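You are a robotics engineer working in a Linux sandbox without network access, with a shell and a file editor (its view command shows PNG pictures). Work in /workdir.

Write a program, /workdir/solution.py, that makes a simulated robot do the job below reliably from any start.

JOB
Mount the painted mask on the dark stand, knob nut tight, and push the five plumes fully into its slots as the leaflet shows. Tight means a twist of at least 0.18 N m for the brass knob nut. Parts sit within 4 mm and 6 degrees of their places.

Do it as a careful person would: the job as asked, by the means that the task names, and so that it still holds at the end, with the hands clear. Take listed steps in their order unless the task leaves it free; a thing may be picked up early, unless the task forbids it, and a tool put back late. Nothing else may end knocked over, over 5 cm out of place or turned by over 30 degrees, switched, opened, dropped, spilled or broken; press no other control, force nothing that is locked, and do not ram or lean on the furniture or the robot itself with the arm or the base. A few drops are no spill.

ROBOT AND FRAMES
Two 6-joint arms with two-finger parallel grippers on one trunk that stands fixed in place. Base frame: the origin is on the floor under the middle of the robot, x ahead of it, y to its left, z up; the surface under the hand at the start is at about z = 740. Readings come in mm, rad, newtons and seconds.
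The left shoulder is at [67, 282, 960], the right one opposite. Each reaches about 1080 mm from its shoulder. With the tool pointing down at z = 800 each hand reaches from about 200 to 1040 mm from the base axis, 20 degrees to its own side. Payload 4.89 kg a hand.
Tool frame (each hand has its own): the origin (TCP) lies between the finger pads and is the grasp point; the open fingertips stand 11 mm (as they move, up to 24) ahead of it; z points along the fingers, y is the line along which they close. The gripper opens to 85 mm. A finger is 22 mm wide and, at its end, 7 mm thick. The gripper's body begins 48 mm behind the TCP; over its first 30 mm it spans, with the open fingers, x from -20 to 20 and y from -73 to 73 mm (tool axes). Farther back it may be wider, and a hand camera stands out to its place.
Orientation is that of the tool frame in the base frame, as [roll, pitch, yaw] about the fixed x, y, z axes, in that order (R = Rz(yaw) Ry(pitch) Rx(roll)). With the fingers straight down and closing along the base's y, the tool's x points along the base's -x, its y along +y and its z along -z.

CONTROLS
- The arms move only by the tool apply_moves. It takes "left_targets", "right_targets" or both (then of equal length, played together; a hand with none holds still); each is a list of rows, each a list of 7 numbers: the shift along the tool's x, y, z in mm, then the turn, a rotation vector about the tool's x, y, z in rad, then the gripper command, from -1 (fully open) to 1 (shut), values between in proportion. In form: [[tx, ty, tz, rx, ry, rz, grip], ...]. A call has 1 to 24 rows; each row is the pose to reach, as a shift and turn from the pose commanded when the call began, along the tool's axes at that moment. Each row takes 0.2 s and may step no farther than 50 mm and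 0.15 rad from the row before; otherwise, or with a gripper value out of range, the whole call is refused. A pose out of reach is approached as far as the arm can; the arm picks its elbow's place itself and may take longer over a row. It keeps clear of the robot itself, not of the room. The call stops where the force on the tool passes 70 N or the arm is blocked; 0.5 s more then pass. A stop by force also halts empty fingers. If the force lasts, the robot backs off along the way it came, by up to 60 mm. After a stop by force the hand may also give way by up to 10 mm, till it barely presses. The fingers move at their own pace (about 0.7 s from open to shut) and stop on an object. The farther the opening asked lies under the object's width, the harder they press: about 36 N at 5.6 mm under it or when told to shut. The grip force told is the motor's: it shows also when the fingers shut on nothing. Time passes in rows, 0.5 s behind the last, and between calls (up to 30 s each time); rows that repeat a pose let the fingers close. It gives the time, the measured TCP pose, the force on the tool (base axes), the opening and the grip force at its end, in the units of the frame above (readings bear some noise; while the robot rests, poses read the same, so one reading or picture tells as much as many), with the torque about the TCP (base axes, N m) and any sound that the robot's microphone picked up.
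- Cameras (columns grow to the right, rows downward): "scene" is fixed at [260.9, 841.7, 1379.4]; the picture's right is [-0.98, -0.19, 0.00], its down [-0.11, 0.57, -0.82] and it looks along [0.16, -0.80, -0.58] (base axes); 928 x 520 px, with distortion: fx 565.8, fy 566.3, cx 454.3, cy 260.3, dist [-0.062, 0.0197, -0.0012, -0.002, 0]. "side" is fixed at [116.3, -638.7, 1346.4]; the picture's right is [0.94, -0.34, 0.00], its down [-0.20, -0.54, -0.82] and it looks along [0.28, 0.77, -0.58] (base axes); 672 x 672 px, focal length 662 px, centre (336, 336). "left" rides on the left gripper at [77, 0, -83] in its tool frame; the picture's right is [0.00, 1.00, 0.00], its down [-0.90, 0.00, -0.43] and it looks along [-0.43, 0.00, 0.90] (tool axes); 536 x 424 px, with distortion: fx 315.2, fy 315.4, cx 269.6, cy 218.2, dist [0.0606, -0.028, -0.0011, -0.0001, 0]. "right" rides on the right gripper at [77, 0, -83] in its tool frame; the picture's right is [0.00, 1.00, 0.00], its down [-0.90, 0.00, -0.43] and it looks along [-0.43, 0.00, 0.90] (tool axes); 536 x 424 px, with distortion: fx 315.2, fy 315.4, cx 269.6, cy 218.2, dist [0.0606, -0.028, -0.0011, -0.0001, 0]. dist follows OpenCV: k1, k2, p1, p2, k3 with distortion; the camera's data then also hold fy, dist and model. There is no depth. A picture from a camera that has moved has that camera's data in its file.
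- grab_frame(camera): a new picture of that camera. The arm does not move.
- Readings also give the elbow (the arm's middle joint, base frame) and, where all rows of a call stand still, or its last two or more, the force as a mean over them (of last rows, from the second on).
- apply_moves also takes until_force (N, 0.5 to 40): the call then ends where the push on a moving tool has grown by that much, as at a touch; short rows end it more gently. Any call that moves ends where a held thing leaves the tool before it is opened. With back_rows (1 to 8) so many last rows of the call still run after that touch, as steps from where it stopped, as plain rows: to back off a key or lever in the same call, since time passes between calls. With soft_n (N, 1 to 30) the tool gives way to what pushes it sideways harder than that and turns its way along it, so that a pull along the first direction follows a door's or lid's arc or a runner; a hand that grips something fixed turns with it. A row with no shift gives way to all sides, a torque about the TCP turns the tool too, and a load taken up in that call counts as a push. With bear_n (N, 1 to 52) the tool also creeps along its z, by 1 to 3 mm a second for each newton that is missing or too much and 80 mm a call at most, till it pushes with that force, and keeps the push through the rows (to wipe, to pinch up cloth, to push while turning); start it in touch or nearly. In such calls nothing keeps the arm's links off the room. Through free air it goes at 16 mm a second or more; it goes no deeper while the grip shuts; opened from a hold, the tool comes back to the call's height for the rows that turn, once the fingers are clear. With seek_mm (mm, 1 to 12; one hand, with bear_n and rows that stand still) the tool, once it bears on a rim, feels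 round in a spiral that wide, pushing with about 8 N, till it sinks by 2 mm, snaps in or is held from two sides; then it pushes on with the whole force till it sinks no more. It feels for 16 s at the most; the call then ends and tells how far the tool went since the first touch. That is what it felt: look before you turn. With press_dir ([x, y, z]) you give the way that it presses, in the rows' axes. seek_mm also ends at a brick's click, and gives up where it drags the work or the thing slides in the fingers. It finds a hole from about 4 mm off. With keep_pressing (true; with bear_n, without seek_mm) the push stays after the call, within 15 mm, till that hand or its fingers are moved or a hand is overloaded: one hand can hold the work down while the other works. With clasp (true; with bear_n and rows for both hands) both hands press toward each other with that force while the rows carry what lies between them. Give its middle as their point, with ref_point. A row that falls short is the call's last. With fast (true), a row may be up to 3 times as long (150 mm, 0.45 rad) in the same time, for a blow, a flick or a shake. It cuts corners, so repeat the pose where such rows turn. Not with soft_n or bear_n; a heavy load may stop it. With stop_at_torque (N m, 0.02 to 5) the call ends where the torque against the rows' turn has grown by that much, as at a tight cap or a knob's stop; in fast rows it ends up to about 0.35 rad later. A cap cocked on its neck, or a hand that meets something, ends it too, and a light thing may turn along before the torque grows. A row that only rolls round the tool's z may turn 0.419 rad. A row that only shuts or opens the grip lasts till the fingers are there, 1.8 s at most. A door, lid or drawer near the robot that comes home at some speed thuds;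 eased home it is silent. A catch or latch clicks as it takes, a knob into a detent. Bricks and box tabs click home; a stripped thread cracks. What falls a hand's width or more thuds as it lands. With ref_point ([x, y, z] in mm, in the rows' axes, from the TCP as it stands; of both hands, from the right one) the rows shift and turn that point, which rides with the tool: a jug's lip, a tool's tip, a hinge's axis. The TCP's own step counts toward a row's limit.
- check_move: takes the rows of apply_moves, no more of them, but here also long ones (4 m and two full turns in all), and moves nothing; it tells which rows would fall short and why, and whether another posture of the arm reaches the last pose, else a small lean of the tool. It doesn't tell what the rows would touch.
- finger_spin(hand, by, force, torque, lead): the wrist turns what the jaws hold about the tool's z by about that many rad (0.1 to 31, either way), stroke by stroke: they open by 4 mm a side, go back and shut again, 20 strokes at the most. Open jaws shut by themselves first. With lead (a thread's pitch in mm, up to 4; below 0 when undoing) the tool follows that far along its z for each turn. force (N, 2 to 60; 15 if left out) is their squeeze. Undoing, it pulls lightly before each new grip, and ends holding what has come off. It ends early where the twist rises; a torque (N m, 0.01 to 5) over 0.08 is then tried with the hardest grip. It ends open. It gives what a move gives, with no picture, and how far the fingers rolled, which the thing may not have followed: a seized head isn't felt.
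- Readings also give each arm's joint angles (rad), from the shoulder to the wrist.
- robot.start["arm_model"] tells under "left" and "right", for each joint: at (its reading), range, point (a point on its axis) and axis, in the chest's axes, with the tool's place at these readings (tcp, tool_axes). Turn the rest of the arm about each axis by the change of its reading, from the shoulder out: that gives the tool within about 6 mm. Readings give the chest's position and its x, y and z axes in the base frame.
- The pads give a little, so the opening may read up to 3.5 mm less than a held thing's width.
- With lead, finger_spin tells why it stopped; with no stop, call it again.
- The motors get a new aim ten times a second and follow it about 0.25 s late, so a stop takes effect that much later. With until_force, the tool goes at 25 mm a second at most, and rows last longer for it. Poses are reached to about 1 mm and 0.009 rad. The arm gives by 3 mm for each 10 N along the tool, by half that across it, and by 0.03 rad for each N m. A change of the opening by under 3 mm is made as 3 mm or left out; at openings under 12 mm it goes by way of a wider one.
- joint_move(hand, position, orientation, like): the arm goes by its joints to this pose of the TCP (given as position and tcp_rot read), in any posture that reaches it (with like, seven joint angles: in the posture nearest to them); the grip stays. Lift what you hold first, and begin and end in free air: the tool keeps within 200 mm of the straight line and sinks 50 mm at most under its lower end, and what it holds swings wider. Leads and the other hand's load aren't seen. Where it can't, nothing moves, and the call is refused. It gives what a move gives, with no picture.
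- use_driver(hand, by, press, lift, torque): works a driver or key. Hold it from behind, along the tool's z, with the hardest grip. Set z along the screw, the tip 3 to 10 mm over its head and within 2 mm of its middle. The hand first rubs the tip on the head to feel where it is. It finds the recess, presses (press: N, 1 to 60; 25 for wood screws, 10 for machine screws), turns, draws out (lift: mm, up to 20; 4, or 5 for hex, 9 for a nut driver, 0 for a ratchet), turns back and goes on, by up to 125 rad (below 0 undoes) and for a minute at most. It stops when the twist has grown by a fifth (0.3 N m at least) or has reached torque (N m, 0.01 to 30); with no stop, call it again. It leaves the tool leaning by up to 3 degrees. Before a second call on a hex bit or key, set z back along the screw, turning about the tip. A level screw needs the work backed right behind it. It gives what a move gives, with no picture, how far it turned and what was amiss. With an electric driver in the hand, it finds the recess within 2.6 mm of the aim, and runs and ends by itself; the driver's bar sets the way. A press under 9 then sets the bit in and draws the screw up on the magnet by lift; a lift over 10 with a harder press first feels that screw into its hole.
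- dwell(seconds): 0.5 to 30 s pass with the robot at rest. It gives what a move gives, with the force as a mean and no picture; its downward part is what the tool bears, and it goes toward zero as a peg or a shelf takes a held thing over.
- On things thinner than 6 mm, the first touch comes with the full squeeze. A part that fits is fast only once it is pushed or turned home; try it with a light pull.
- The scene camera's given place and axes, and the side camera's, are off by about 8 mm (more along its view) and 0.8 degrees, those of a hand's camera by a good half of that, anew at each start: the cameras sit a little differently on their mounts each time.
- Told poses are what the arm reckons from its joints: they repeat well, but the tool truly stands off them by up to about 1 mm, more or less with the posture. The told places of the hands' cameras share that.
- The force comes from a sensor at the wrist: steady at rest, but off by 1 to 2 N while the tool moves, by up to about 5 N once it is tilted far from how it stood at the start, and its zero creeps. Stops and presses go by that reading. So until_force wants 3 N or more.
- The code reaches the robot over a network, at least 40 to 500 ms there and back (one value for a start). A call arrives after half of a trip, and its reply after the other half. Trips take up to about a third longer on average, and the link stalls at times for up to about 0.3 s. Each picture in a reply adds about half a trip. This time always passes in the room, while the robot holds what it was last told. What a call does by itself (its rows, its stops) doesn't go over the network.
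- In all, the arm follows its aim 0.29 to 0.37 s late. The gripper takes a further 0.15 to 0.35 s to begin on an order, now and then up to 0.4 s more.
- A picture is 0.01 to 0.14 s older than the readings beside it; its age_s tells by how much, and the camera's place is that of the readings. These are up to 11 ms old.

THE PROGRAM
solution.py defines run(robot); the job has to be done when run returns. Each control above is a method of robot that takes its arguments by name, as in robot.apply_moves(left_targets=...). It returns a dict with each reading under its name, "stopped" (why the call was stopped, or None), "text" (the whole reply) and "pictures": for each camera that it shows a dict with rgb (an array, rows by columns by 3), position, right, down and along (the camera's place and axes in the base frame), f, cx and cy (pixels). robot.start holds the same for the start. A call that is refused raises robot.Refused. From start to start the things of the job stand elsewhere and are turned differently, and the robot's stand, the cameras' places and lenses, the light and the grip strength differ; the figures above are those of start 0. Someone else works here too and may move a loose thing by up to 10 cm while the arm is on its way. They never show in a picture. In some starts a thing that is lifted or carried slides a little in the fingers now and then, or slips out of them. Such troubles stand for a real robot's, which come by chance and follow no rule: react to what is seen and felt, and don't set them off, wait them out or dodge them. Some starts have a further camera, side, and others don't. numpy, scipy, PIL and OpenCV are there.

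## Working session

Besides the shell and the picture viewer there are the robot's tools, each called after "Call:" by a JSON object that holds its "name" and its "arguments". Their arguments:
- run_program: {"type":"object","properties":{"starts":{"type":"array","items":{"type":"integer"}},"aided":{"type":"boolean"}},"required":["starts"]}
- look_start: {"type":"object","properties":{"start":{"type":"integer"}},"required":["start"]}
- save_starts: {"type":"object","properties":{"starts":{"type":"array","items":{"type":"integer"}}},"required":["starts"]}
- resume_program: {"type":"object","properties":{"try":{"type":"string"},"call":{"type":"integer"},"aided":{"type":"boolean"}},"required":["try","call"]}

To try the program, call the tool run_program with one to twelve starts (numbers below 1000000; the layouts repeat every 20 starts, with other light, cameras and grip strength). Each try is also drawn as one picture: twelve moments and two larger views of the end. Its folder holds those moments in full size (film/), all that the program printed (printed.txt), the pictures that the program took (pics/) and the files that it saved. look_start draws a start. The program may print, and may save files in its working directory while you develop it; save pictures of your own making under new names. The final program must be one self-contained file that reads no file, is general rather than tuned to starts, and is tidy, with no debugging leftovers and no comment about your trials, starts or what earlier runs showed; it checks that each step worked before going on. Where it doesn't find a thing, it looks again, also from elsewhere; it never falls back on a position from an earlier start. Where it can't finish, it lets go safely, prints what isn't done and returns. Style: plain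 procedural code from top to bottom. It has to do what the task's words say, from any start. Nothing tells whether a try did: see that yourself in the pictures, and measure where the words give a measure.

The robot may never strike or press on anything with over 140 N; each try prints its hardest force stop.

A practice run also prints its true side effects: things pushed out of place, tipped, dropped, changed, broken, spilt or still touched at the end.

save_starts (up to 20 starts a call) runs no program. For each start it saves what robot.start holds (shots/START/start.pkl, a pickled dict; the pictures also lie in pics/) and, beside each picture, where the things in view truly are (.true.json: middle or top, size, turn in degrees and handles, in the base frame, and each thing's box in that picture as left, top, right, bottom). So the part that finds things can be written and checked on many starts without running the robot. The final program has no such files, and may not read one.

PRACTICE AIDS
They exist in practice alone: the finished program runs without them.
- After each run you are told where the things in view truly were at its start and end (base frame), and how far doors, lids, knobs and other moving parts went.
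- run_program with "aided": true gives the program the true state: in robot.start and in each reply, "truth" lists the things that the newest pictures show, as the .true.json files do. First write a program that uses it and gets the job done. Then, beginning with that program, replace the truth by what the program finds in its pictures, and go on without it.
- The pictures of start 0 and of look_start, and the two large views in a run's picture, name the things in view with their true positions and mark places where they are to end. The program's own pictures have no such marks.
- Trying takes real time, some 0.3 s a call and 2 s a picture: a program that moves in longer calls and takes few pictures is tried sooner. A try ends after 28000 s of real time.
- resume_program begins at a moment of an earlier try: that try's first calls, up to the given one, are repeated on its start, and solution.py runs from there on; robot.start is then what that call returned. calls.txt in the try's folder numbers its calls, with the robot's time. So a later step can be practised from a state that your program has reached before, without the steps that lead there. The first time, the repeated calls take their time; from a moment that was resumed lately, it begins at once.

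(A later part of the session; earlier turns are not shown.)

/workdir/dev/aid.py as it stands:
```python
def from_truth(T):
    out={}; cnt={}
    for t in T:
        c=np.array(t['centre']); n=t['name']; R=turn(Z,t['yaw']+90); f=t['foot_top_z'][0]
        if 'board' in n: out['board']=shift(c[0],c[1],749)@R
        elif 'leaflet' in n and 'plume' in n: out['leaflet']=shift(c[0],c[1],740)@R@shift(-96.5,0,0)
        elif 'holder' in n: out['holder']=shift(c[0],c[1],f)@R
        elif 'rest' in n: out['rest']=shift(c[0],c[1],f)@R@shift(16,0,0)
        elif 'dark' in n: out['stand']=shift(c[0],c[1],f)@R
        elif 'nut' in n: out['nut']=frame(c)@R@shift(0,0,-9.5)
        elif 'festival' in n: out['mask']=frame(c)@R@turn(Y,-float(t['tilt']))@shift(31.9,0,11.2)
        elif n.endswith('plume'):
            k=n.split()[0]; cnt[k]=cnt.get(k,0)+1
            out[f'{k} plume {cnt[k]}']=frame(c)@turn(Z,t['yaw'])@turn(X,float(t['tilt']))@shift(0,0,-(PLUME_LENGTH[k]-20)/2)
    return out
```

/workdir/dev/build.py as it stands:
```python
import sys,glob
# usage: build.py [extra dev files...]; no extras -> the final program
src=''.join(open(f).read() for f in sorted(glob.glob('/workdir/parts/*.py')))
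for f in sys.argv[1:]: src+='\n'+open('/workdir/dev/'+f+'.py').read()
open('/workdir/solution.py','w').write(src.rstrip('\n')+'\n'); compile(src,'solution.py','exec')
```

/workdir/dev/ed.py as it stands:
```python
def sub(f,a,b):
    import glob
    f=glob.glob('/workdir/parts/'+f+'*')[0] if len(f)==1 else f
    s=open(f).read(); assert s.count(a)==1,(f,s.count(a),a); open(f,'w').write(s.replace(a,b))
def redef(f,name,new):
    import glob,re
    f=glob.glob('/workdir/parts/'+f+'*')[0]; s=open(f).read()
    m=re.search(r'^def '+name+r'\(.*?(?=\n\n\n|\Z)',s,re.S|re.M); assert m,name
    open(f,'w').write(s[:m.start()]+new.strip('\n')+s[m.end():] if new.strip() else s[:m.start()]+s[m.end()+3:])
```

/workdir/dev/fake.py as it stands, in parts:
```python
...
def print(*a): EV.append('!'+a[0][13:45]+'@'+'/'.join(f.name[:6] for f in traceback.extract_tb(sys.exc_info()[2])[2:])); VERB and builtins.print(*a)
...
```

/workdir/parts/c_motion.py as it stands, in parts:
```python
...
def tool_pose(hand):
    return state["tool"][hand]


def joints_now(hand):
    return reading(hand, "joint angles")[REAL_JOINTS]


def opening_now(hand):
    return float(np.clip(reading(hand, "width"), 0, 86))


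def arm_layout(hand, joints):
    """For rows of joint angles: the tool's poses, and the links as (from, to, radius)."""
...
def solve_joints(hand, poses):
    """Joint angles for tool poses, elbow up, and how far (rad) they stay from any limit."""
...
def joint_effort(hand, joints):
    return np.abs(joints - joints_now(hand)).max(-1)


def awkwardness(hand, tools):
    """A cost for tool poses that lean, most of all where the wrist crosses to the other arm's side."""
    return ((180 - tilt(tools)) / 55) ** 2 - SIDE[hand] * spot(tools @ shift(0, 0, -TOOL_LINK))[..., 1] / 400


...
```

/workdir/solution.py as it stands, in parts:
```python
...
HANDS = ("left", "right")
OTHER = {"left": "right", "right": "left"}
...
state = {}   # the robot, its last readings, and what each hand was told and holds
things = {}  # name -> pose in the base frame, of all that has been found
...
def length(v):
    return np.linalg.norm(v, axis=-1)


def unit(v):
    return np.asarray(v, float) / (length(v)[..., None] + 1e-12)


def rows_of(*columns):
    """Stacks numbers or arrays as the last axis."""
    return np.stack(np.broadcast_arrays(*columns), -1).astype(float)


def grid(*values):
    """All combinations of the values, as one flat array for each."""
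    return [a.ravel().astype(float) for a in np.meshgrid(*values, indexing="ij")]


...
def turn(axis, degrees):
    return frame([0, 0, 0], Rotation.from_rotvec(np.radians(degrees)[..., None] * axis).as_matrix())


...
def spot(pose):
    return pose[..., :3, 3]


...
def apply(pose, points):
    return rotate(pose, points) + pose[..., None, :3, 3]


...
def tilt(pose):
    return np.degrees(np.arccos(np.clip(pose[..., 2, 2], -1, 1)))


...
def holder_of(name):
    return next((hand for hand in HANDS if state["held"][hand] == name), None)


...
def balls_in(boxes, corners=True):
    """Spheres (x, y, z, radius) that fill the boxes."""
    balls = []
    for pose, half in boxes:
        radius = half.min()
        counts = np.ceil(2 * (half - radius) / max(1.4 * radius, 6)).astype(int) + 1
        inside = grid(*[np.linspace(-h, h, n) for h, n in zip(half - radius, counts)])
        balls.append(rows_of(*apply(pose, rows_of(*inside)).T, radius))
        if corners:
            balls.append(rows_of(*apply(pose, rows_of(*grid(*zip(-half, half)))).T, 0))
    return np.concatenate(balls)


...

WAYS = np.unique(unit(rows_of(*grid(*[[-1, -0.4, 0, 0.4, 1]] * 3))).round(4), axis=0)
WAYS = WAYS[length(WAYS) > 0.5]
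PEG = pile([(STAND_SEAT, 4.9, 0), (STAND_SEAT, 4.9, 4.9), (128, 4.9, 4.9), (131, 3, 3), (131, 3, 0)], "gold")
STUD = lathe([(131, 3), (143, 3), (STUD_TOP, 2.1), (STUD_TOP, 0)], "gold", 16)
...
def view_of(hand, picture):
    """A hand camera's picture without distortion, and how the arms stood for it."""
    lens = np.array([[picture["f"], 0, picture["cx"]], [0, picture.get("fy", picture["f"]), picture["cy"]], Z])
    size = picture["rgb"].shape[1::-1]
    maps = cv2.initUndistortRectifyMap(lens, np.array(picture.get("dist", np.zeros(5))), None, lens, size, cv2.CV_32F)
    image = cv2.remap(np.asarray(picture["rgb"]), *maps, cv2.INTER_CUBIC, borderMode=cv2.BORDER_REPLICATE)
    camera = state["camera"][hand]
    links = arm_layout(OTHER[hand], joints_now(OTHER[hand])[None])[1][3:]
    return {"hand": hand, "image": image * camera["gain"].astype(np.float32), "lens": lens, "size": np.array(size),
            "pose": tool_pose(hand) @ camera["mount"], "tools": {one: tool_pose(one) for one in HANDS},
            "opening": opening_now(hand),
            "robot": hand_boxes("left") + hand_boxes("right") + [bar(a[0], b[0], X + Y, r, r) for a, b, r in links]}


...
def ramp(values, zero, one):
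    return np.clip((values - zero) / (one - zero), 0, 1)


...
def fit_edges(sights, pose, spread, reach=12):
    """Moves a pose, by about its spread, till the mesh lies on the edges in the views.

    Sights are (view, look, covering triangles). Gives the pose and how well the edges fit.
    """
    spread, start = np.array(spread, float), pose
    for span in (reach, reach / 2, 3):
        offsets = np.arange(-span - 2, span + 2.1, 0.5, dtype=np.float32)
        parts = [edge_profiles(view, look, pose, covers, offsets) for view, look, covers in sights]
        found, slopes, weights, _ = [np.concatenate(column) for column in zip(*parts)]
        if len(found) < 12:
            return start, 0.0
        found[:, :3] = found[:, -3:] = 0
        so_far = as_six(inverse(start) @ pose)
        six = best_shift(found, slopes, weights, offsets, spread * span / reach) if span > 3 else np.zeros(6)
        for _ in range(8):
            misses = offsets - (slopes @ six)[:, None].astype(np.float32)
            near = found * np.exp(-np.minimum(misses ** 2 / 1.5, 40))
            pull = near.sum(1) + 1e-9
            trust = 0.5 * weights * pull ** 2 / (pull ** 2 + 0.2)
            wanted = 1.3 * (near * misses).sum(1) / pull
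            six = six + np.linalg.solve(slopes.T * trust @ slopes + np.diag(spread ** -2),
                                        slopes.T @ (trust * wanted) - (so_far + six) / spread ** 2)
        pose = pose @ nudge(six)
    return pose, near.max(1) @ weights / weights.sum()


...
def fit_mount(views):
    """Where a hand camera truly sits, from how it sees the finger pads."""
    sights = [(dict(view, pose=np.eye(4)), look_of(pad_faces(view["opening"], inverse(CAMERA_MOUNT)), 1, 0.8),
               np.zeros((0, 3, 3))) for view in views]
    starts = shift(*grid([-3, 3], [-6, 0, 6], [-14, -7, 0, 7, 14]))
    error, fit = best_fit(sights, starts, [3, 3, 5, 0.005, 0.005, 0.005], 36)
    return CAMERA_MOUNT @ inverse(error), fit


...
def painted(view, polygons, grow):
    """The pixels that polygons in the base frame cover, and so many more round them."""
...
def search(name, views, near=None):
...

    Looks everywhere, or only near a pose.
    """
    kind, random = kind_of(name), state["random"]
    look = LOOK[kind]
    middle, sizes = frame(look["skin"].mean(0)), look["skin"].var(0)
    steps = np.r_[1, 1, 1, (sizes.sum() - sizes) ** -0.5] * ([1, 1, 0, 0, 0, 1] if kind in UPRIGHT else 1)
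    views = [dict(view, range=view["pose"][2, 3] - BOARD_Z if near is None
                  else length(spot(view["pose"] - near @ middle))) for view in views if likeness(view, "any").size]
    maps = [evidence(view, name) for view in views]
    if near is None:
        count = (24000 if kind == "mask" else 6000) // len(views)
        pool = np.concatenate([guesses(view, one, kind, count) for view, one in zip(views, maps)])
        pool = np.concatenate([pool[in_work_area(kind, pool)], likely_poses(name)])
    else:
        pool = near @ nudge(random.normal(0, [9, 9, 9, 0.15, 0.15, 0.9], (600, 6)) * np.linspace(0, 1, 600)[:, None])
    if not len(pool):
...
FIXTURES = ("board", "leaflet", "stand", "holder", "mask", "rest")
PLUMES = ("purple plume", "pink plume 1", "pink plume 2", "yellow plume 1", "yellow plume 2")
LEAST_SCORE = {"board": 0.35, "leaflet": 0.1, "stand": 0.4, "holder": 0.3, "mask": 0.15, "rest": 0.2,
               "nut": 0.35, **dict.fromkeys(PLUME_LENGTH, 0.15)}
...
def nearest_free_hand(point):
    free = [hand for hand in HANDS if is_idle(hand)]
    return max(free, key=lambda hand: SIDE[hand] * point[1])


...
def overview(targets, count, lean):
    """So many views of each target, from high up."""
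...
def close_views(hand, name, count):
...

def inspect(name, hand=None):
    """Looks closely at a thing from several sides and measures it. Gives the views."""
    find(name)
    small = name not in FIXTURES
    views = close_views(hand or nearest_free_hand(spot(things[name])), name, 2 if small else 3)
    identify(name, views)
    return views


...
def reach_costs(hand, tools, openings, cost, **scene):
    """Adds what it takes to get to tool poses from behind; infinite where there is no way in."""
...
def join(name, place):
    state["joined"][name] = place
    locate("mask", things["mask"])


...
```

```bash
cd /workdir && cat parts/h_handling.py
```

```text
# ---------------------------------------------------------------- ways to hold the things

HOVER = 65.0
STILL = turn(Z, np.zeros(8))
ROUND = turn(Z, np.arange(0, 360, 30))[:, :3, 1]


def grips_at(point, closing, toward, width, leans, depths, cost=0.0, skews=(0,), rooms=(14, 7), final=False):
    """Tool poses that close on a point of a thing, its fingertips so deep past that point.

    A skewed grip turns the thing as the pads settle on it. Only a final grip can put it in its place.
    """
    lean, depth, skew, room, flip = grid(leans, depths, skews, rooms, [0, 180])
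    square = pointing(point, toward, np.cross(closing, toward)) @ turn(Y, lean) @ turn(Z, flip)
    back = shift(0, 0, depth - fingertip(width))
    cost = cost + abs(lean) / 60 + (max(depths) - depth) / 4 + abs(skew) / 20 + (max(rooms) - room) / 12
    return {"pose": square @ turn(X, skew) @ back, "settled": square @ back, "width": width + 0 * room,
            "opening": width + room, "cost": cost, "final": final & (abs(lean) < 55)}


def plume_grips(colour):
    tip, vane, ferrule, tang = rows_of(0, 0, [PLUME_LENGTH[colour] - 20, PLUME_LENGTH[colour] - 55, 6, -21])
    skews = range(-30, 31, 10)
    grips = [grips_at(vane, Y, -Z, 2.6, [0, 12, -12, 25, -25], [0], rooms=[24], final=True),
             grips_at(tip, Y, -Z, 2.6, [24, -24, 31, -31, 38, -38], [12], 1.5, rooms=[24], final=True)]
    for side in (1, -1):
        grips += [grips_at(ferrule, X, side * Y, 14.2, [0, 20, -20], [4.2, 2, 0], 0, skews),
                  grips_at(ferrule, Y, side * X, 11.8, [0, 20, -20], [5, 2, -1], 0.5, skews),
                  grips_at(tang, X, side * Y, 7.1, [0], [9, 4], 2.5),
                  grips_at(tang, Y, side * X, 3, [0], [10, 4], 2, rooms=[18])]
    for some in grips:
        camera_over_tip = spot(some["pose"] @ CAMERA_MOUNT)[:, 2] > 100
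        some["cost"] += 3 * camera_over_tip * ~some["final"]
    return grips


def mask_grips():
    grips = [grips_at([0, 0, 10], Y, -Z, HUB_WIDTH, np.arange(-15, 200, 15), [7, 2], rooms=[22, 10], final=True)]
    for toward, z in ((-Z, 7), (Z, 0)):
        grips += [grips_at([x, 0, z], Y, toward, 22, [0, 20, -20, 40, -40], [8], 2) for x in (-29, -24)]
    for y in (-80, -65, -50, -35, 35, 50, 65, 80):
        normal = shell_point(y, 0, 1) - shell_point(y, 0)
        for toward, z in ((-Z, shell_top(y)), (Z, shell_bottom(y))):
            grips.append(grips_at(shell_point(y, z), normal, toward, 2.6, [0, 25, -25, 50, -50], [20], 3, rooms=[20]))
    return grips


def nut_grips():
    leans = np.arange(-157.5, 181, 22.5)
    return [grips_at([0, 0, 9], way, -Z, NUT_WIDTH, leans, [5.5, 1], rooms=[18, 8], final=True) for way in ROUND[:6]]


def all_of(kind, sets):
    """Joins sets of grips, but for those where the open hand would run into the thing itself."""
    grips = {key: np.concatenate([some[key] for some in sets]) for key in sets[0]}
    free = np.ones(len(grips["pose"]), bool)
    for opening, back in zip(*grid(np.unique(grips["opening"]), [0, 14, 36])):
        some, balls = grips["opening"] == opening, balls_in(finger_boxes(opening) + body_boxes(opening))
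        free[some] &= gap(grips["pose"][some] @ shift(0, 0, -back), balls, SOLID[kind]) > 1
    return {key: values[free] for key, values in grips.items()}


GRIPS = {
    "mask": all_of("mask", mask_grips()),
    "nut": all_of("nut", nut_grips()),
    **{colour: all_of(colour, plume_grips(colour)) for colour in PLUME_LENGTH},
}


def reach_costs(hand, tools, openings, cost, **scene):
    """Adds what it takes to get to tool poses from behind; infinite where there is no way in."""
    cost = np.where(tilt(tools) > 80, cost + awkwardness(hand, tools), np.inf)
    cost += state["random"].random(len(cost)) * state["setbacks"]
    scene.setdefault("partner", out_of_the_way(OTHER[hand]))
    for back, margin in ((0, 1.2), (14, 1.2), (36, 1.2), (HOVER, 6)):
        joints, spare = solve_joints(hand, tools @ shift(0, 0, -back))
        cost[spare < 0.1] = np.inf
        for opening in np.unique(openings[np.isfinite(cost)]):
            some = np.flatnonzero(np.isfinite(cost) & (openings == opening))
            lack = np.maximum(margin - clearance(hand, joints[some], opening, **scene), 0)
            cost[some] += np.where(lack > state["setbacks"] / 2, np.inf, 5 * lack)
    return cost + 0.1 * abs(joints[:, 5]) + ramp(spare, 0.4, 0.1)


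def cheapest(costs, count):
    return np.argsort(costs)[:min(count, np.isfinite(costs).sum())]


def taking_costs(hand, name, **scene):
    grips = GRIPS[kind_of(name)]
    return reach_costs(hand, things[name] @ grips["pose"], grips["opening"], grips["cost"], **scene)


def placing_costs(name, goals):
    """For each hand and grip: what it takes to get to one of the goals, with and without hand-overs."""
    grips, direct = GRIPS[kind_of(name)], {}
    for hand in HANDS:
        tools = (goals[:, None] @ grips["settled"]).reshape(-1, 4, 4)
        scene = {"ignore": [name], "partner": [parking(OTHER[hand])]}
        usable = np.tile(grips["final"], len(goals)) & (SIDE[hand] * tools[:, 1, 2] < 0.2)
        joints, spare = solve_joints(hand, frame(80 * goals[0, :3, 2]) @ tools[usable])
        usable[usable] = (spare > 0.1) & (clearance(hand, joints, 0, **scene) > 8)
        cost = np.where(usable, np.tile(grips["cost"], len(goals)), np.inf)
        for key in ("width", "opening"):
            cost = reach_costs(hand, tools, np.tile(grips[key], len(goals)), cost, **scene)
        direct[hand] = cost.reshape(len(goals), -1).min(0)
    for hand in HANDS:
        leans_its_way = SIDE[hand] * goals[0, 1, 2] > 0.15
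        if leans_its_way and np.isfinite(direct[hand].min()):
            direct[OTHER[hand]][:] = np.inf
    ways_in = grips["settled"][:, :3, 2]
    passing = 5 + 10 * (grips["final"][:, None] | (ways_in @ ways_in.T > 0.3))
    passed = {hand: np.minimum((passing + direct[OTHER[hand]]).min(1), direct[hand].min() + 10) for hand in HANDS}
    return {hand: np.minimum(direct[hand], passed[hand]) for hand in HANDS}, direct


# ---------------------------------------------------------------- taking and passing on

def rise_by(hand, height, force=12.0, step=20.0):
    return slide(hand, shift(0, 0, height) @ state["aim"][hand], force, step)


def back_off(hand):
    play(hand, straight(state["aim"][hand], state["aim"][hand] @ shift(0, 0, -HOVER), 11, 5))
    state["aim"][hand] = tool_pose(hand)


def let_go(hand, opening):
    state["held"][hand] = None
    set_opening(hand, opening)


def measure_load(name, views):
    """Measures how a held thing has slid and turned between the pads."""
    hand = holder_of(name)
    closing = abs(state["in hand"][hand][1, :3])
    spread = np.r_[3.5 - 2 * closing, 0.02 + 0.08 * closing] * ([1, 1, 1, 1, 1, 0.05] if name == "nut" else 1)
    pads = tool_pose(hand) @ shift(0, 0, 15)
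    turned = pads @ turn(Y, np.arange(-4, 5) * 11) @ inverse(pads) @ things[name]
    if refine(name, views, spread, reach=14) < GOOD_FIT[kind_of(name)]:
        refine(name, views, 1.5 * spread, [things[name], *turned], 20)
    expect(name, views)


def take(hand, name, grip, earlier):
    """Closes a hand on a thing, after a last look at it from just before the grip."""
    way, giver = {key: values[grip] for key, values in GRIPS[kind_of(name)].items()}, holder_of(name)
    goal = things[name] @ way["pose"]
    if room_at(hand, tool_pose(hand), opening=way["opening"]) > 4:
        set_opening(hand, way["opening"])
    for _ in range(3):
        travel(hand, goal @ shift(0, 0, -HOVER))
        if giver:
            measure_load(name, [look(one) for one in HANDS])
        else:
            view = look(hand)
            refine(name, earlier + [view], [1.2, 1.2, 1.2, 0.015, 0.015, 0.015], reach=8)
            expect(name, [view])
        planned, goal = goal, things[name] @ way["pose"]
        if length(spot(goal - planned)) < 6 and angle_between(goal, planned) < 5:
            break
    set_opening(hand, way["opening"])
    if slide(hand, goal, 6) and length(spot(tool_pose(hand) - goal)) > 2:
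        back_off(hand)
        raise Trouble(f"the fingers met something on their way to the {name}")
    set_opening(hand, 0)
    if opening_now(hand) < 0.5 or abs(opening_now(hand) + 1 - way["width"]) > 4:
        set_opening(hand, way["opening"])
        back_off(hand)
        raise Trouble(f"the fingers did not close on the {name} as planned")
    if giver:
        let_go(giver, opening_now(giver) + 18)
    state["held"][hand], state["in hand"][hand], state["grip"][hand] = name, inverse(way["settled"]), grip
    if giver:
        back_off(giver)


def grasp(name, onward):
    """Closes on a loose thing with the hand and grip that suit its way onward. Gives the hand."""
    for _ in range(4):
        views = inspect(name)
        costs = {hand: taking_costs(hand, name) + onward[hand] for hand in HANDS}
        hand = min(HANDS, key=lambda hand: costs[hand].min())
        if np.isfinite(costs[hand].min()):
            take(hand, name, costs[hand].argmin(), views if hand == views[0]["hand"] else [])
            return hand
        make_room(name)
    raise Trouble(f"the fingers find no room round the {name}")


def meeting_place(giver, name, grip):
    """A pose in the air over the board where the other hand can take a held thing with that grip, or None."""
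    taker, grips, random = OTHER[giver], GRIPS[kind_of(name)], state["random"]
    spots = apply(things["board"], random.uniform([-60, -330, 110], [110, 60, 330], (4000, 3)))
    places = frame(spots, Rotation.random(4000, random).as_matrix())
    giving, taking = places @ inverse(state["in hand"][giver]), places @ grips["pose"][grip]
    hovering = taking @ shift(0, 0, -HOVER)
    cost = spots[:, 2] / 150 + 2 * ramp(length((spots - spot(things["stand"]))[:, :2]), 190, 90)
    for hand, tools in ((giver, giving), (taker, taking), (taker, hovering)):
        joints, spare = solve_joints(hand, tools)
        cost += np.where(spare > 0.25, awkwardness(hand, tools) + 0.15 * joint_effort(hand, joints), np.inf) / (1 + (hand == taker))
    for k in cheapest(cost, 40):
        if (room_at(giver, giving[k], partner=[]) > 20
                and room_at(giver, giving[k] @ shift(0, 0, -HOVER), opening=50, ignore=[name], partner=[taking[k]]) > 15
                and room_at(taker, hovering[k], opening=grips["opening"][grip], ignore=[name], partner=[giving[k]]) > 15
                and room_at(taker, taking[k], opening=grips["opening"][grip], ignore=[name], partner=[giving[k]]) > 2):
            return giving[k]
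    return None


def hand_over(name, onward):
    """Passes a held thing to the other hand."""
    giver = holder_of(name)
    taker, grips, opening = OTHER[giver], GRIPS[kind_of(name)], opening_now(giver)
    giving_hand = [one for wide in (opening, opening + 20) for one in finger_boxes(wide) + body_boxes(wide)]
    tools = state["in hand"][giver] @ grips["pose"]
    costs = grips["cost"] + onward[taker] + state["random"].random(len(tools)) * state["setbacks"]
    costs[(tilt(tools) < 65) | (angle_between(grips["pose"], grips["settled"]) > 1)] = np.inf
    for wide in np.unique([grips["opening"], grips["width"]]):
        some = np.flatnonzero((grips["opening"] == wide) | (grips["width"] == wide))
        costs[some[gap(tools[some], balls_in(finger_boxes(wide)), giving_hand) < 1.5]] = np.inf
    for grip in cheapest(costs, 25):
        place = meeting_place(giver, name, grip)
        if place is not None:
            travel(giver, place)
            take(taker, name, grip, [])
            return
    raise Trouble(f"the {name} cannot be passed to the other hand")


def set_down(hand):
    """Lays what a hand holds on a free spot of the board."""
    name, random = state["held"][hand], state["random"]
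    balls = BALLS[kind_of(name)]
    turns = turn(Z, random.uniform(0, 360, 600)) @ turn(Y, random.uniform(115, 180, 600)) @ turn(Z, random.uniform(0, 360, 600))
    load = apply(turns @ state["in hand"][hand], balls[:, :3])
    lowest = (load[..., 2] - balls[:, 3]).min(1)
    spots = apply(things["board"], random.uniform([-50, -300, 30], [90, 300, 30], (600, 3)))
    tools = frame(spots - rows_of(*load.mean(1).T[:2], lowest)) @ turns
    cost = awkwardness(hand, tools) + (load[..., 2].mean(1) - lowest) / 10
    if not travel_to_any(hand, tools, cost, 20, (opening_now(hand), opening_now(hand) + 16)):
        raise Trouble(f"there is no place to lay the {name} down")
    rise_by(hand, -50, 4, 2.5)
    let_go(hand, opening_now(hand) + 16)
    forget(name)
    back_off(hand)


def lift(hand):
    """Raises a load that was just grasped, as far as gives it more room."""
    heights = np.array([45, 32, 20, 10])
    rooms = clearance(hand, solve_joints(hand, shift(0, 0, heights) @ state["aim"][hand])[0])
    if rise_by(hand, heights[np.minimum(rooms, 8).argmax()]):
        raise Trouble(f"the {state['held'][hand]} is caught on something")


def fetch(name, goals):
    """Gets a thing into a hand in such a way that it can be put at one of the goals. Gives the hand."""
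    onward, direct = placing_costs(name, goals)
    if not np.isfinite(np.min(list(direct.values()))):
        raise Trouble(f"the place of the {name} is out of reach")
    if not holder_of(name):
        lift(grasp(name, onward))
    for _ in range(5):
        hand = holder_of(name)
        if np.isfinite(direct[hand][state["grip"][hand]]):
            return hand
        hand_over(name, onward)
    raise Trouble(f"no grip suits the place of the {name}")


# ---------------------------------------------------------------- pressing with shut fingers

def fingertip_poses(points, leans):
    """Tool poses that put the lowest part of the shut fingertips just over a point, and that point's index."""
    index, lean, bearing, roll = grid(range(len(points)), leans, range(0, 360, 30), range(0, 360, 90))
    lowest = frame(points[index.astype(int)] + Z * (2 + 4 * np.sin(np.radians(lean)))[:, None])
    tips = lowest @ turn(Z, bearing) @ turn(Y, 180 - lean) @ shift(-7 * (lean > 0), 0, 0)
    return tips @ turn(Z, roll) @ shift(0, 0, -fingertip(0)), index.astype(int)


def touch_down(hand, tool, name):
    """Brings the shut fingertips down on a thing."""
    set_opening(hand, 0)
    travel(hand, tool @ shift(0, 0, -HOVER))
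    expect(name, [look(hand)], 3)
    if slide(hand, shift(0, 0, 3) @ tool, 5) or not rise_by(hand, -18, 4, 1):
        back_off(hand)
        raise Trouble(f"the fingertips did not meet the {name} where they should")


def bear_down(hand, shifts, force, **options):
    """Presses straight down through the shifts. The arm gives more along the tool than across it."""
    state["pressing"] = hand
    down = unit(-state["aim"][hand][2, :3] * [1, 1, 1.3])
    play(hand, shifts @ state["aim"][hand], bear_n=force, press_dir=down.tolist(), **options)


def stop_pressing():
    hand, state["pressing"] = state["pressing"], None
    if hand:
        clear = shift(0, 0, 8) @ state["aim"][hand] @ shift(0, 0, -4)
        play(hand, straight(state["aim"][hand], clear, 4, 5))
        back_off(hand)


def can_be_taken(name, ignore=()):
    return any(np.isfinite(taking_costs(hand, name, ignore=ignore).min()) for hand in HANDS)


def drag_shifts(name):
    """Level shifts that give a lying thing more room, the best first. None leads toward the table's edge."""
    pose, balls = shift(0, 0, 2) @ things[name], BALLS[kind_of(name)]
    others = [other for other in things if other not in (name, "board")]
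    steps = np.concatenate([far * ROUND for far in (25, 45, 70)])
    on_the_way = [gap(frame(share * steps) @ pose, balls, thing_boxes(FIXTURES)) for share in (0, 0.2, 0.5, 1)]
    x = spot(inverse(things["board"]) @ frame(steps) @ pose @ frame(balls[:, :3].mean(0)))[:, 0]
    cost = length(steps) / 8 - gap(frame(steps) @ pose, balls, thing_boxes(others), 20.0) + 40 * ramp(abs(x), 110, 160)
    free = (np.min(on_the_way, 0) > np.minimum(on_the_way[0], 0) - 1) & (x > min(x.mean() - 3, -130))
    return steps[free][np.argsort((cost + 4 * state["setbacks"] * state["random"].random(len(cost)))[free])]


def top_points(name):
    """Points on top of a lying thing where a fingertip can press on it."""
    skin = apply(things[name], LOOK[kind_of(name)]["skin"])
    points = apply(things[name], rows_of(0, 0, [7, 35, 55, 72] if name in PLUMES else [10]))
    points[:, 2] = np.where(cdist(points[:, :2], skin[:, :2]) < 10, skin[:, 2], 0).max(1)
    return points


def make_room(name):
    """Drags a thing that the fingers cannot get round, or the plume that is in their way, to a freer place."""
    near = [other for other in PLUMES if other in things and other not in (name, *state["joined"])
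            and gap(things[name][None], BALLS[kind_of(name)], thing_boxes([other]))[0] < 25]
    for dragged in [other for other in near if can_be_taken(name, [other])] + [name]:
        if dragged != name:
            inspect(dragged)
        start, (tools, index) = things[dragged], fingertip_poses(top_points(dragged), [0, 20, 40])
        costs = {hand: reach_costs(hand, tools, 0 * index, index / 4 - tilt(tools) / 60, ignore=[dragged]) for hand in HANDS}
        hand = min(HANDS, key=lambda hand: costs[hand].min())
        tools = tools[cheapest(costs[hand], 40)]
        for step in drag_shifts(dragged)[:12] if len(tools) else []:
            things[dragged], firsts = frame(step) @ start, frame(-2 * unit(step)) @ tools
            free = np.isfinite(sum(reach_costs(hand, ends, np.zeros(len(tools)), 0, ignore=[dragged])
                                   for ends in (firsts, frame(step) @ firsts)))
            helps = free.any() and can_be_taken(name)
            things[dragged] = start
            if helps:
                touch_down(hand, firsts[free.argmax()], dragged)
                bear_down(hand, frame(np.clip(np.arange(-4, 17) / 15, 0, 1)[:, None] * step), 7)
                stop_pressing()
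                things[dragged] = frame(step) @ start
                forget(dragged)
                find(dragged)
                return
    raise Trouble(f"the fingers find no room round the {name}")


def steady(hand, partner, push, radius, force):
    """Holds the stand's foot down on the side that a push would lift, out of the way of the partner's poses.

    Pressed near its rim the foot resists tipping best, near its middle turning.
    """
    points = apply(things["stand"], radius * ROUND + 19 * Z)
    tools, index = fingertip_poses(points, [25, 40, 55])
    to_middle = unit(spot(things["stand"])[:2] - points[index, :2])
    inward = (tools[:, :2, 2] * to_middle).sum(1)
    cost = np.where(inward > 0.75 * length(tools[:, :2, 2]), -2 * inward - 2 * to_middle @ push[:2], np.inf)
    cost = reach_costs(hand, tools, 0 * index, cost, partner=partner)
    for best in cheapest(cost, 40):
        if room_at(hand, tools[best], opening=0, ignore=["stand", "board"], partner=partner) > 10:
            touch_down(hand, tools[best], "stand")
            bear_down(hand, STILL, force, keep_pressing=True)
            return
    raise Trouble("no hand can hold the stand down")
```

```bash
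cd /workdir && cp -r parts /workdir/data/parts_backup_before_tidy && cat dev/hook.py && grep -l "LOOK\|look_of" dev/*.py | tr '\n' ' '; awk 'length>120{print FILENAME": "FNR": "$0}' parts/*.py
```

```text
# ======== practice logging (not part of the final program)
import builtins as _b, pickle as _pk, time as _t, traceback as _tb, copy as _cp, os as _os
_LOG=[]; _SNAP={}
def log(*a):
    a=[np.round(x,2).tolist() if isinstance(x,(np.ndarray,float,np.floating)) else x for x in a]
    with open('out.txt','a') as f: _b.print('%4.0f c%d'%(state.get('reply',{}).get('time',0),_Spy.calls),*a,file=f)
_NT=[]
def print(*a):
    log('!!!',*a); _b.print('c%d'%_Spy.calls,a[0].replace('Trouble: the ','')); _NT.append(a)
    if len(_NT)>13 or len(_NT)>3 and len(set(_NT[-4:]))==1: raise RuntimeError('enough')
def pz(T): return '(%.1f %.1f %.1f h%.1f t%.1f)'%(*spot(T),heading(T),tilt(T)) if T is not None else None
def dz(A,B): return '[%.1f %.1f %.1f r %.1f %.1f %.1f]'%tuple(as_six(inverse(A)@B)*[1,1,1,57.3,57.3,57.3])
def _snap(): return _cp.deepcopy(({k:v for k,v in state.items() if k not in('robot','reply')},things))
class _Spy:
    calls=0; name=''; truth=None
    def __init__(s,r): s.r=r; s.start=r.start; s.Refused=r.Refused
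    def __getattr__(s,n):
        def f(**k):
            r=getattr(s.r,n)(**k); _Spy.calls+=1
            if n=='grab_frame':
                c=k['camera']; p=dict(r['pictures'][c]); p['rgb']=cv2.imencode('.png',np.asarray(p['rgb']))[1]
                p.update(cam=c,name=_Spy.name,truth=r.get('truth'),call=_Spy.calls,snap=_snap(),read={a:b for a,b in state['reply'].items() if a not in('pictures','text','arm_model','truth')}); _LOG.append(p); _Spy.truth=r.get('truth')
            elif n!='check_move':
                ex=[l[:150] for l in r['text'].split('\n') if not l.startswith(('left_','right_','chest','time','left joints','right joints','stopped','stops so'))]
                h=k.get('hand') or ('left' if 'left_targets' in k else 'right')
                if r['stopped'] or ex or 'bear_n' in k: log('     *',n[:6],h,*['%s=%s'%(a,b) for a,b in k.items() if 'targets' not in a and a not in('press_dir','hand')],r[h+'_position'],'F',r[h+'_wrist_force'],'w',r[h+'_width'],(r['stopped'] or '').replace('the force on the tool changed by as much as was asked','touch').split('; the commanded')[0],ex or '')
            return r
        return f
def _wrap(name,pre=None,post=None):
    g=globals(); f=g[name]
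    def w(*a,**k):
        c=pre(*a,**k) if pre else None
        r=f(*a,**k)
        if post: post(r,c,*a,**k)
        return r
    g[name]=w
def _co(step,*d):
    if step.__name__ in('mount_mask','screw_nut_on','push_plume_in','check_whole','set_down'): _SNAP[_Spy.calls]=_snap(); log('=====',step.__name__,d)
_wrap('succeeds',_co)
_wrap('make_room',lambda n:log(' make_room',n))
_wrap('confirm',None,lambda r,c,n,h,v:log('  confirm',n,_ix(v),'f%.2f'%_Spy.fit))
_wrap('look',None,lambda r,c,h:r.update(idx=len(_LOG)-1))
_ix=lambda vs:','.join(v['hand'][0]+str(v['idx']) for v in vs)
_wrap('measure',lambda n,v:things[n],lambda r,c,n,v:log('  measure',n,_ix(v),pz(things[n]),dz(c,things[n]),'f%.2f p%.2f'%(r,min(presence(n,[w]) for w in v))))
_wrap('refine',None,lambda r,c,*a,**k:setattr(_Spy,'fit',r))
_wrap('measure_load',lambda n,v:things[n],lambda r,c,n,v:log('  load',n,_ix(v),dz(c,things[n]),'f%.2f p%.2f'%(_Spy.fit,presence(n,v))))
_wrap('take',lambda h,n,g,v:things[n],lambda r,c,h,n,g,v:log(' took',h,n,'grip',g,'cost %.1f'%GRIPS[kind_of(n)]['cost'][g],'w',opening_now(h),reading(h,'gripper_force'),'F',reading(h,'wrist_force'),'tool',pz(tool_pose(h)),dz(c,tool_pose(h)@state['in hand'][h]),'f%.2f'%_Spy.fit))
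_wrap('search',None,lambda r,c,n,v,near=None:near is None and log('  search',n,pz(r[0]),'q%.2f'%(r[1]/(r[2]+1e-9)),'a%.0f'%r[2]))
_wrap('fit_mount',None,lambda r,c,v:log('  mount',_ix(v),dz(CAMERA_MOUNT,r[0]),r[1]))
_wrap('lose',lambda n,w:log('  lose',n,w,pz(things.get(n)),'pic',len(_LOG)-1))
_wrap('offset',None,lambda r,c,n,g:log('  offset',n,dz(g,things[n])))
_wrap('touch_down',None,lambda r,c,h,t,n:log(' touched',h,n,pz(tool_pose(h)),'dz %.1f'%(tool_pose(h)-t)[2,3]))
_run=run
def run(robot):
    t0=_t.time()
    try: _run(_Spy(robot))
    except Exception:
        log(_tb.format_exc()); _b.print('CRASH',_tb.format_exc()[-(22 if 'enough' in _tb.format_exc() else 300):])
    finally:
        log('END real %.0f cpu %.0f pictures %d'%(_t.time()-t0,_t.process_time(),len(_LOG))); _pk.dump(_LOG,open('log.pkl','wb')); _pk.dump(_SNAP,open('snap.pkl','wb'))
dev/dv.py dev/shape.py dev/show.py dev/t11.py dev/t22.py dev/t26.py dev/t30.py dev/t33.py dev/t37.py dev/t8.py dev/t9.py parts/f_search.py: 38:                     explained += painted(view, apply(pose, look["quads"][look["paints"] == k]), 2) * likeness(view, paint)
parts/g_looking.py: 125:     return [name for name in PLUMES + ("nut",) if name in things and name not in state["joined"] and not holder_of(name)]
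parts/g_looking.py: 143:             names, views = FIXTURES + PLUMES + ("nut",), overview(apply(things["board"], places), 2, max(12 * attempt, 15))
parts/h_handling.py: 201:         cost += np.where(spare > 0.25, awkwardness(hand, tools) + 0.15 * joint_effort(hand, joints), np.inf) / (1 + (hand == taker))
parts/h_handling.py: 235:     turns = turn(Z, random.uniform(0, 360, 600)) @ turn(Y, random.uniform(115, 180, 600)) @ turn(Z, random.uniform(0, 360, 600))
parts/h_handling.py: 339:         costs = {hand: reach_costs(hand, tools, 0 * index, index / 4 - tilt(tools) / 60, ignore=[dragged]) for hand in HANDS}
parts/i_steps.py: 164:     """Turns the nut down its thread till it is firm, or as firm as the fingers can get it. Tells whether it is tight."""
```

```bash
cd /workdir && cat dev/fake.py; grep -n "\blook\b" parts/*.py | grep -v "look(" | wc -l; grep -n "\blook\b" parts/*.py | grep "look(\|#\|\"\"\"\|Trouble\|lose("
```

```text
# kinematic stand-in for the robot: tests the planning alone, with no pictures
exec(open('/workdir/dev/dv.py').read())
import traceback, builtins
VERB='-v' in sys.argv
class Fake:
    class Refused(Exception): pass
    def __init__(s,lay):
        s.start=pickle.load(open(f'/workdir/shots/{lay}/start.pkl','rb')); s.r={k:v for k,v in s.start.items() if k!='pictures'}; s.t=0; s.n=0; s.want={}; s.w={h:85 for h in HANDS}
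    def put(s,h,T):
        j,sp=solve_joints(h,T[None]); J=np.zeros(7); J[REAL_JOINTS]=j[0]
        if sp[0]<-.05: EV.append('REACH%.2f'%sp[0])
        s.r=dict(s.r); s.r.update({h+'_position':spot(T).tolist(),h+'_tcp_rot':Rotation.from_matrix(T[:3,:3]).as_euler('xyz').tolist(),h+'_joint angles':J})
    def apply_moves(s,**k):
        h='left' if 'left_targets' in k else 'right'; rows=np.array(k[h+'_targets']); s.n+=1
        P=nudge(np.r_[np.zeros((1,6)),rows[:,:6]]); d=as_six(inverse(P[:-1])@P[1:])
        assert length(d[:,:3]).max()<=50 and length(d[:,3:]).max()<=.15 and len(rows)<=24
        s.t+=1+(max(.2*len(rows),length(d[:,:3]).sum()/25) if 'until_force' in k else .2*len(rows))
        T=state['aim'][h]@P[-1]; stop=None; fs=[f.name for f in traceback.extract_stack()]; f=k.get('until_force')
        if 'touch_down' in fs and f==4: T=shift(0,0,11)@T; stop='touch'
        if 'set_down' in fs and f==4: T=shift(0,0,20)@T; stop='touch'
        if fs[-4]=='carry_to' and fs[-5] in('lower_mask_on_peg','set_nut_on_stud','push_plume_in'):
            I=state['in hand'][h]; T=T@I@shift(0,0,{'l':5,'s':5.3,'p':7}[fs[-5][0]])@inverse(I); stop='touch'
        s.put(h,T); w=(1-rows[-1,6])*42.5
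        if w>0: s.want.pop(h,None) if 'take' not in fs or 'let_go' in fs else None
        s.r[h+'_width']=w if w>0 else s.want.get(h,0); s.r['stopped']=stop; s.r['time']=s.t
        return s.r
    def finger_spin(s,hand,**k):
        s.t+=200; s.r=dict(s.r,stopped='rose to the torque'); s.r[hand+'_width']=42; return s.r
EV=[]
def print(*a): EV.append('!'+a[0][13:45]+'@'+'/'.join(f.name[:6] for f in traceback.extract_tb(sys.exc_info()[2])[2:])); VERB and builtins.print(*a)
def ev(x): EV.append(x); VERB and builtins.print('%4.0f cpu%3.0f'%(R.t,time.process_time()-T0),x)
def look(hand): R.t+=1; return {'hand':hand,'pose':tool_pose(hand)@CAMERA_MOUNT}
presence=lambda *a,**k:1.; measure=lambda *a:.6; measure_load=lambda *a:None; refine=lambda *a,**k:.6
class TD(dict):
    def pop(s,n): TRUE[n]=s[n]; return dict.pop(s,n)
things=TD()
def find(*w):
    if 'board' not in things:
        for h in HANDS: travel(h,pointing([480,50+170*SIDE[h],SAFE_Z+111],-Z,Y)@inverse(CAMERA_MOUNT))
        things.update(TRUE); R.t+=40
    for n in w:
        if n not in things:
            overview([np.r_[spot(state['last seen'][n])[:2],BOARD_Z]],3,15)
            things[n]=state['last seen'][n]
_take=take
def take(h,n,g,e):
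    G=GRIPS[kind_of(n)]; R.want[h]=G['width'][g]; giver=holder_of(n); _take(h,n,g,e); ev('>%s%.0f'%(h[0].upper(),G['cost'][g]) if giver else '%s:%s%.1f'%(h[0].upper(),n[:2],G['cost'][g]))
_td=touch_down
def touch_down(h,t,n): _td(h,t,n); d=spot(t@shift(0,0,24)-things['stand']); ev('DRAG%s%.0f'%(n[:2],180-tilt(t)) if n!='stand' else 's%.0f/%.0f'%(np.degrees(np.arctan2(d[1],d[0])),180-tilt(t)))
def setup(lay,seed=0):
    global TRUE
    TRUE={k.replace('purple plume 1','purple plume'):v for k,v in pickle.load(open(f'/workdir/dev/fine_{lay}.pkl','rb')).items()}
    TRUE['nut']=frame(np.r_[spot(TRUE['nut']@shift(0,0,9.5))[:2],BOARD_Z if spot(TRUE['nut']@shift(0,0,9.5))[2]>753 else TABLE_Z])
    TRUE['stand']=frame(spot(TRUE['stand']))@turn(Z,[-90,50,-108,85,-88,22,-37,-92,-172,-68,-89,168,-89,-91,-92,75,-19,57,-35][lay])
import copy
_travel=travel; FAILS=[]
def travel(h,g,margin=14.):
    try: _travel(h,g,margin)
    except Trouble:
        pickle.dump((h,g,{k:v for k,v in state.items() if k!='robot'},dict(things)),open('/tmp/fail_%d_%d.pkl'%(lay,R.n),'wb')); raise
if __name__=='__main__':
  for lay in eval(sys.argv[1]):
    setup(lay); R=Fake(lay); EV.clear(); T0=time.process_time()
    try: run(R)
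    except Exception: EV.append(traceback.format_exc()[-700:])
    builtins.print('L%d yaw%.0f t%.0f n%d cpu%.0f'%(lay,(heading(TRUE['stand'])+45)%90-45,R.t,R.n,time.process_time()-T0),'|'.join(EV),flush=True)
51
parts/d_meshes.py:1:# ---------------------------------------------------------------- how the things look
parts/d_meshes.py:2:# Each look is a mesh of painted four-sided faces. Faces painted "mat" or "ground" are a margin
parts/e_vision.py:172:    """The views of a thing, each with its look and the triangles that may cover it."""
parts/g_looking.py:12:def look(hand):
parts/g_looking.py:77:        raise Trouble(f"the {hand} arm finds no place to look from")
parts/g_looking.py:79:    view = look(hand)
parts/g_looking.py:96:        colour, share = mat_colour(look(hand)["image"])
parts/g_looking.py:102:                views.append(look(hand))
parts/g_looking.py:190:        lose(name, "does not look as it should")
parts/h_handling.py:146:    """Closes a hand on a thing, after a last look at it from just before the grip."""
parts/h_handling.py:154:            measure_load(name, [look(one) for one in HANDS])
parts/h_handling.py:156:            view = look(hand)
parts/h_handling.py:286:    expect(name, [look(hand)], 3)
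parts/i_steps.py:29:    view = look(hand)
```

```bash
cd /workdir && cat > /tmp/tidy.py <<'EOF'
import glob,tokenize,io,re
exec(open('dev/ed.py').read())
for f in sorted(glob.glob('parts/*.py')):
    s=open(f).read(); toks=list(tokenize.generate_tokens(io.StringIO(s).readline)); lines=s.split('\n')
    for i,t in reversed(list(enumerate(toks))):
        new=None
        if t.type==tokenize.NAME:
            if t.string=='look' and toks[i+1].string!='(': new='mesh'
            if t.string=='LOOK': new='MESH'
            if t.string=='look_of': new='mesh_of'
        if new:
            r,c=t.start; l=lines[r-1]; assert l[c:t.end[1]]==t.string; lines[r-1]=l[:c]+new+l[t.end[1]:]
    open(f,'w').write('\n'.join(lines))
for f in glob.glob('dev/*.py'):
    s=open(f).read(); n=s.replace('LOOK','MESH').replace('look_of','mesh_of')
    if n!=s: open(f,'w').write(n)
sub('d','''# Each look is a mesh of painted four-sided faces. Faces painted "mat" or "ground" are a margin
# of what the thing stands on.''','''# Each thing has a mesh of painted four-sided faces. Faces painted "mat" or "ground" are a margin
# of what it stands on.''')
sub('e','each with its look and','each with its mesh and')
sub('e','Sights are (view, look, covering triangles)','Sights are (view, mesh, covering triangles)')
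sub('d','''WAYS = np.unique(unit(rows_of(*grid(*[[-1, -0.4, 0, 0.4, 1]] * 3))).round(4), axis=0)
WAYS = WAYS[length(WAYS) > 0.5]
''','''WAYS = unit([way for way in rows_of(*grid(*[[-1, -0.4, 0, 0.4, 1]] * 3)) if abs(way).max() == 1])
''')
sub('f','''                    explained += painted(view, apply(pose, mesh["quads"][mesh["paints"] == k]), 2) * likeness(view, paint)
''','''                    faces = apply(pose, mesh["quads"][mesh["paints"] == k])
                    explained += painted(view, faces, 2) * likeness(view, paint)
''')
sub('g','''    return [name for name in PLUMES + ("nut",) if name in things and name not in state["joined"] and not holder_of(name)]
''','''    return [name for name in SMALL_PARTS if name in things and name not in state["joined"] and not holder_of(name)]
''')
sub('g','''LEAST_SCORE = {''','''SMALL_PARTS = (*PLUMES, "nut")
LEAST_SCORE = {''')
sub('g','''names, views = FIXTURES + PLUMES + ("nut",), overview(apply(things["board"], places), 2, max(12 * attempt, 15))''',
 '''names, views = FIXTURES + SMALL_PARTS, overview(apply(things["board"], places), 2, max(12 * attempt, 15))''')
sub('g','''    small = name not in FIXTURES
    views = close_views(hand or nearest_free_hand(spot(things[name])), name, 2 if small else 3)
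''','''    views = close_views(nearest_free_hand(spot(things[name])), name, 2 if name in SMALL_PARTS else 3)
''')
sub('g','def inspect(name, hand=None):','def inspect(name):')
sub('h','''    for hand, tools in ((giver, giving), (taker, taking), (taker, hovering)):
        joints, spare = solve_joints(hand, tools)
        cost += np.where(spare > 0.25, awkwardness(hand, tools) + 0.15 * joint_effort(hand, joints), np.inf) / (1 + (hand == taker))
''','''    for hand, tools, share in ((giver, giving, 1), (taker, taking, 0.5), (taker, hovering, 0.5)):
        joints, spare = solve_joints(hand, tools)
        cost += share * np.where(spare > 0.25, awkwardness(hand, tools) + 0.15 * joint_effort(hand, joints), np.inf)
''')
sub('h','''    turns = turn(Z, random.uniform(0, 360, 600)) @ turn(Y, random.uniform(115, 180, 600)) @ turn(Z, random.uniform(0, 360, 600))
''','''    bearing, lean, roll = random.uniform([0, 115, 0], [360, 180, 360], (600, 3)).T
    turns = turn(Z, bearing) @ turn(Y, lean) @ turn(Z, roll)
''')
sub('h','''        costs = {hand: reach_costs(hand, tools, 0 * index, index / 4 - tilt(tools) / 60, ignore=[dragged]) for hand in HANDS}
''','''        cost = index / 4 - tilt(tools) / 60
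        costs = {hand: reach_costs(hand, tools, 0 * index, cost, ignore=[dragged]) for hand in HANDS}
''')
sub('i','''till it is firm, or as firm as the fingers can get it. Tells whether it is tight."""''','''till it is firm, or as firm as the fingers get it. Tells if it is tight."""''')
s=open('parts/c_motion.py').read(); s=re.sub(r'\blift\b','lean',s); open('parts/c_motion.py','w').write(s)
sub('b','''        inside = grid(*[np.linspace(-h, h, n) for h, n in zip(half - radius, counts)])
        balls.append(rows_of(*apply(pose, rows_of(*inside)).T, radius))''','''        middles = grid(*[np.linspace(-h, h, n) for h, n in zip(half - radius, counts)])
        balls.append(rows_of(*apply(pose, rows_of(*middles)).T, radius))''')
redef('e','likeness','''
def paint_maps(image):
    """For each paint: how much each pixel looks like it, from 0 to 255."""
    hue, rich, light = cv2.split(cv2.cvtColor(cv2.GaussianBlur(image, (0, 0), 0.7), cv2.COLOR_RGB2HSV))
    hue = (hue + 130) % 360 - 130
    warm = ramp(hue, 18, 26) * ramp(hue, 75, 62)
    golden = ramp(rich + 0.02 * np.minimum(hue - 38, 8), 0.44, 0.58)
    mat = ramp(hue, 80, 130) * ramp(hue, 225, 210) * ramp(rich, 0.02, 0.06)
    wood = warm * (1 - golden) * ramp(rich, 0.12, 0.22) * ramp(light, 40, 70)
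    paints = {
        "mat": mat, "wood": wood, "ground": np.maximum(mat, wood), "gold": warm * golden,
        "pink": ramp(hue, -65, -50) * ramp(hue, 12, -2) * ramp(rich, 0.18, 0.28) * ramp(light, 45, 70),
        "purple": ramp(hue, -122, -110) * ramp(hue, -50, -70) * ramp(rich, 0.12, 0.24),
        "dark": ramp(hue, -125, -95) * ramp(hue, 34, 26) * ramp(light * (1 + 1.5 * rich), 165, 135),
        "white": ramp(rich, 0.32, 0.2) * ramp(light, 35, 60) * (1 - mat * ramp(rich, 0.04, 0.08)),
        "black": ramp(light, 80, 55), "steel": ramp(light, 45, 75) * ramp(rich, 0.3, 0.2),
        "any": np.full_like(mat, 0.5),
    }
    return {name: (255 * share).astype(np.uint8) for name, share in paints.items()}


def likeness(view, paint):
    return view["paints"][paint] * np.float32(1 / 255)
''')
sub('e','''    camera = state["camera"][hand]
    links = arm_layout(OTHER[hand], joints_now(OTHER[hand])[None])[1][3:]
    return {"hand": hand, "image": image * camera["gain"].astype(np.float32), "lens": lens, "size": np.array(size),
            "pose": tool_pose(hand) @ camera["mount"], "tools": {one: tool_pose(one) for one in HANDS},
            "opening": opening_now(hand),
''','''    camera = state["camera"][hand]
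    image = image * camera["gain"].astype(np.float32)
    links = arm_layout(OTHER[hand], joints_now(OTHER[hand])[None])[1][3:]
    return {"hand": hand, "image": image, "paints": paint_maps(image), "lens": lens, "size": np.array(size),
            "pose": tool_pose(hand) @ camera["mount"], "opening": opening_now(hand),
''')
sub('f',''' for view in views if likeness(view, "any").size]''',''' for view in views]''')
EOF
python3 /tmp/tidy.py && grep -n '"tools"\|inspect(' parts/*.py; awk 'length>120{print FILENAME": "FNR": "$0}' parts/*.py; python3 dev/build.py && export OMP_NUM_THREADS=1 OPENBLAS_NUM_THREADS=1 && python3 -c "
import time; t=time.time()
import solution as s, numpy as np; print(time.time()-t, s.WAYS.shape)
W=np.unique(s.unit(s.rows_of(*s.grid(*[[-1, -0.4, 0, 0.4, 1]] * 3))).round(4), axis=0); print(W.shape)
"; python3 -m pyflakes solution.py 2>&1 | head; cat dev/dv.py | head -30
```

```text
parts/g_looking.py:204:def inspect(name):
parts/h_handling.py:181:        views = inspect(name)
parts/h_handling.py:338:            inspect(dragged)
parts/i_steps.py:108:            inspect("stand")
parts/i_steps.py:110:    inspect("mask")
5.997615098953247 (98, 3)
(99, 3)
python3.13: No module named pyflakes
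import sys,glob,pickle,time; sys.path.insert(0,'/workdir/dev')
for _f in sorted(glob.glob('/workdir/parts/*.py'))+['/workdir/dev/aid.py']: exec(compile(open(_f).read(),_f,'exec'))
from mont import mont
np.set_printoptions(precision=2,suppress=True,linewidth=200)
def log(*a): print(*a)
def pz(T): return '(%.1f %.1f %.1f h%.1f t%.1f)'%(*spot(T),heading(T),tilt(T)) if T is not None else None
class _R: start=pickle.load(open('/workdir/shots/0/start.pkl','rb'))
wake_up(_R)
def load(s):
    L=pickle.load(open((f'/workdir/data/{s}' if isinstance(s,int) else s if '/' in s else glob.glob('/workdir/runs/'+s.replace('_','_start'))[0])+'/log.pkl','rb'))
    for p in L:
        if p['rgb'].ndim<3: p['rgb']=cv2.imdecode(p['rgb'],1)
    return L
def restore(p):
    import copy
    s,t=copy.deepcopy(p['snap']); state.update(s); state['reply']=p['read']; things.clear(); things.update(t)
def W(p):
    restore(p)
    class R:
        def grab_frame(camera): return {'pictures':{camera:p}}
    state['robot']=R; return look(p['cam'])
def told(p): return pointing(p['position'],p['along'],p['right'])
def sift_mount(s,L,h):
    C=pickle.load(open('/workdir/dev/cal_all.pkl','rb')); M=[]
    for p in L:
        if p['cam']==h: state['reply']=p['read']; M.append(as_six(inverse(tool_pose(h)@CAMERA_MOUNT)@told(p)))
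    return CAMERA_MOUNT@nudge(np.mean(M,0))@nudge(C[s,h])
def V(p,own=False):
    note(p['read'])
    if 'tool' in p: state['tool'].update(p['tool'])
```

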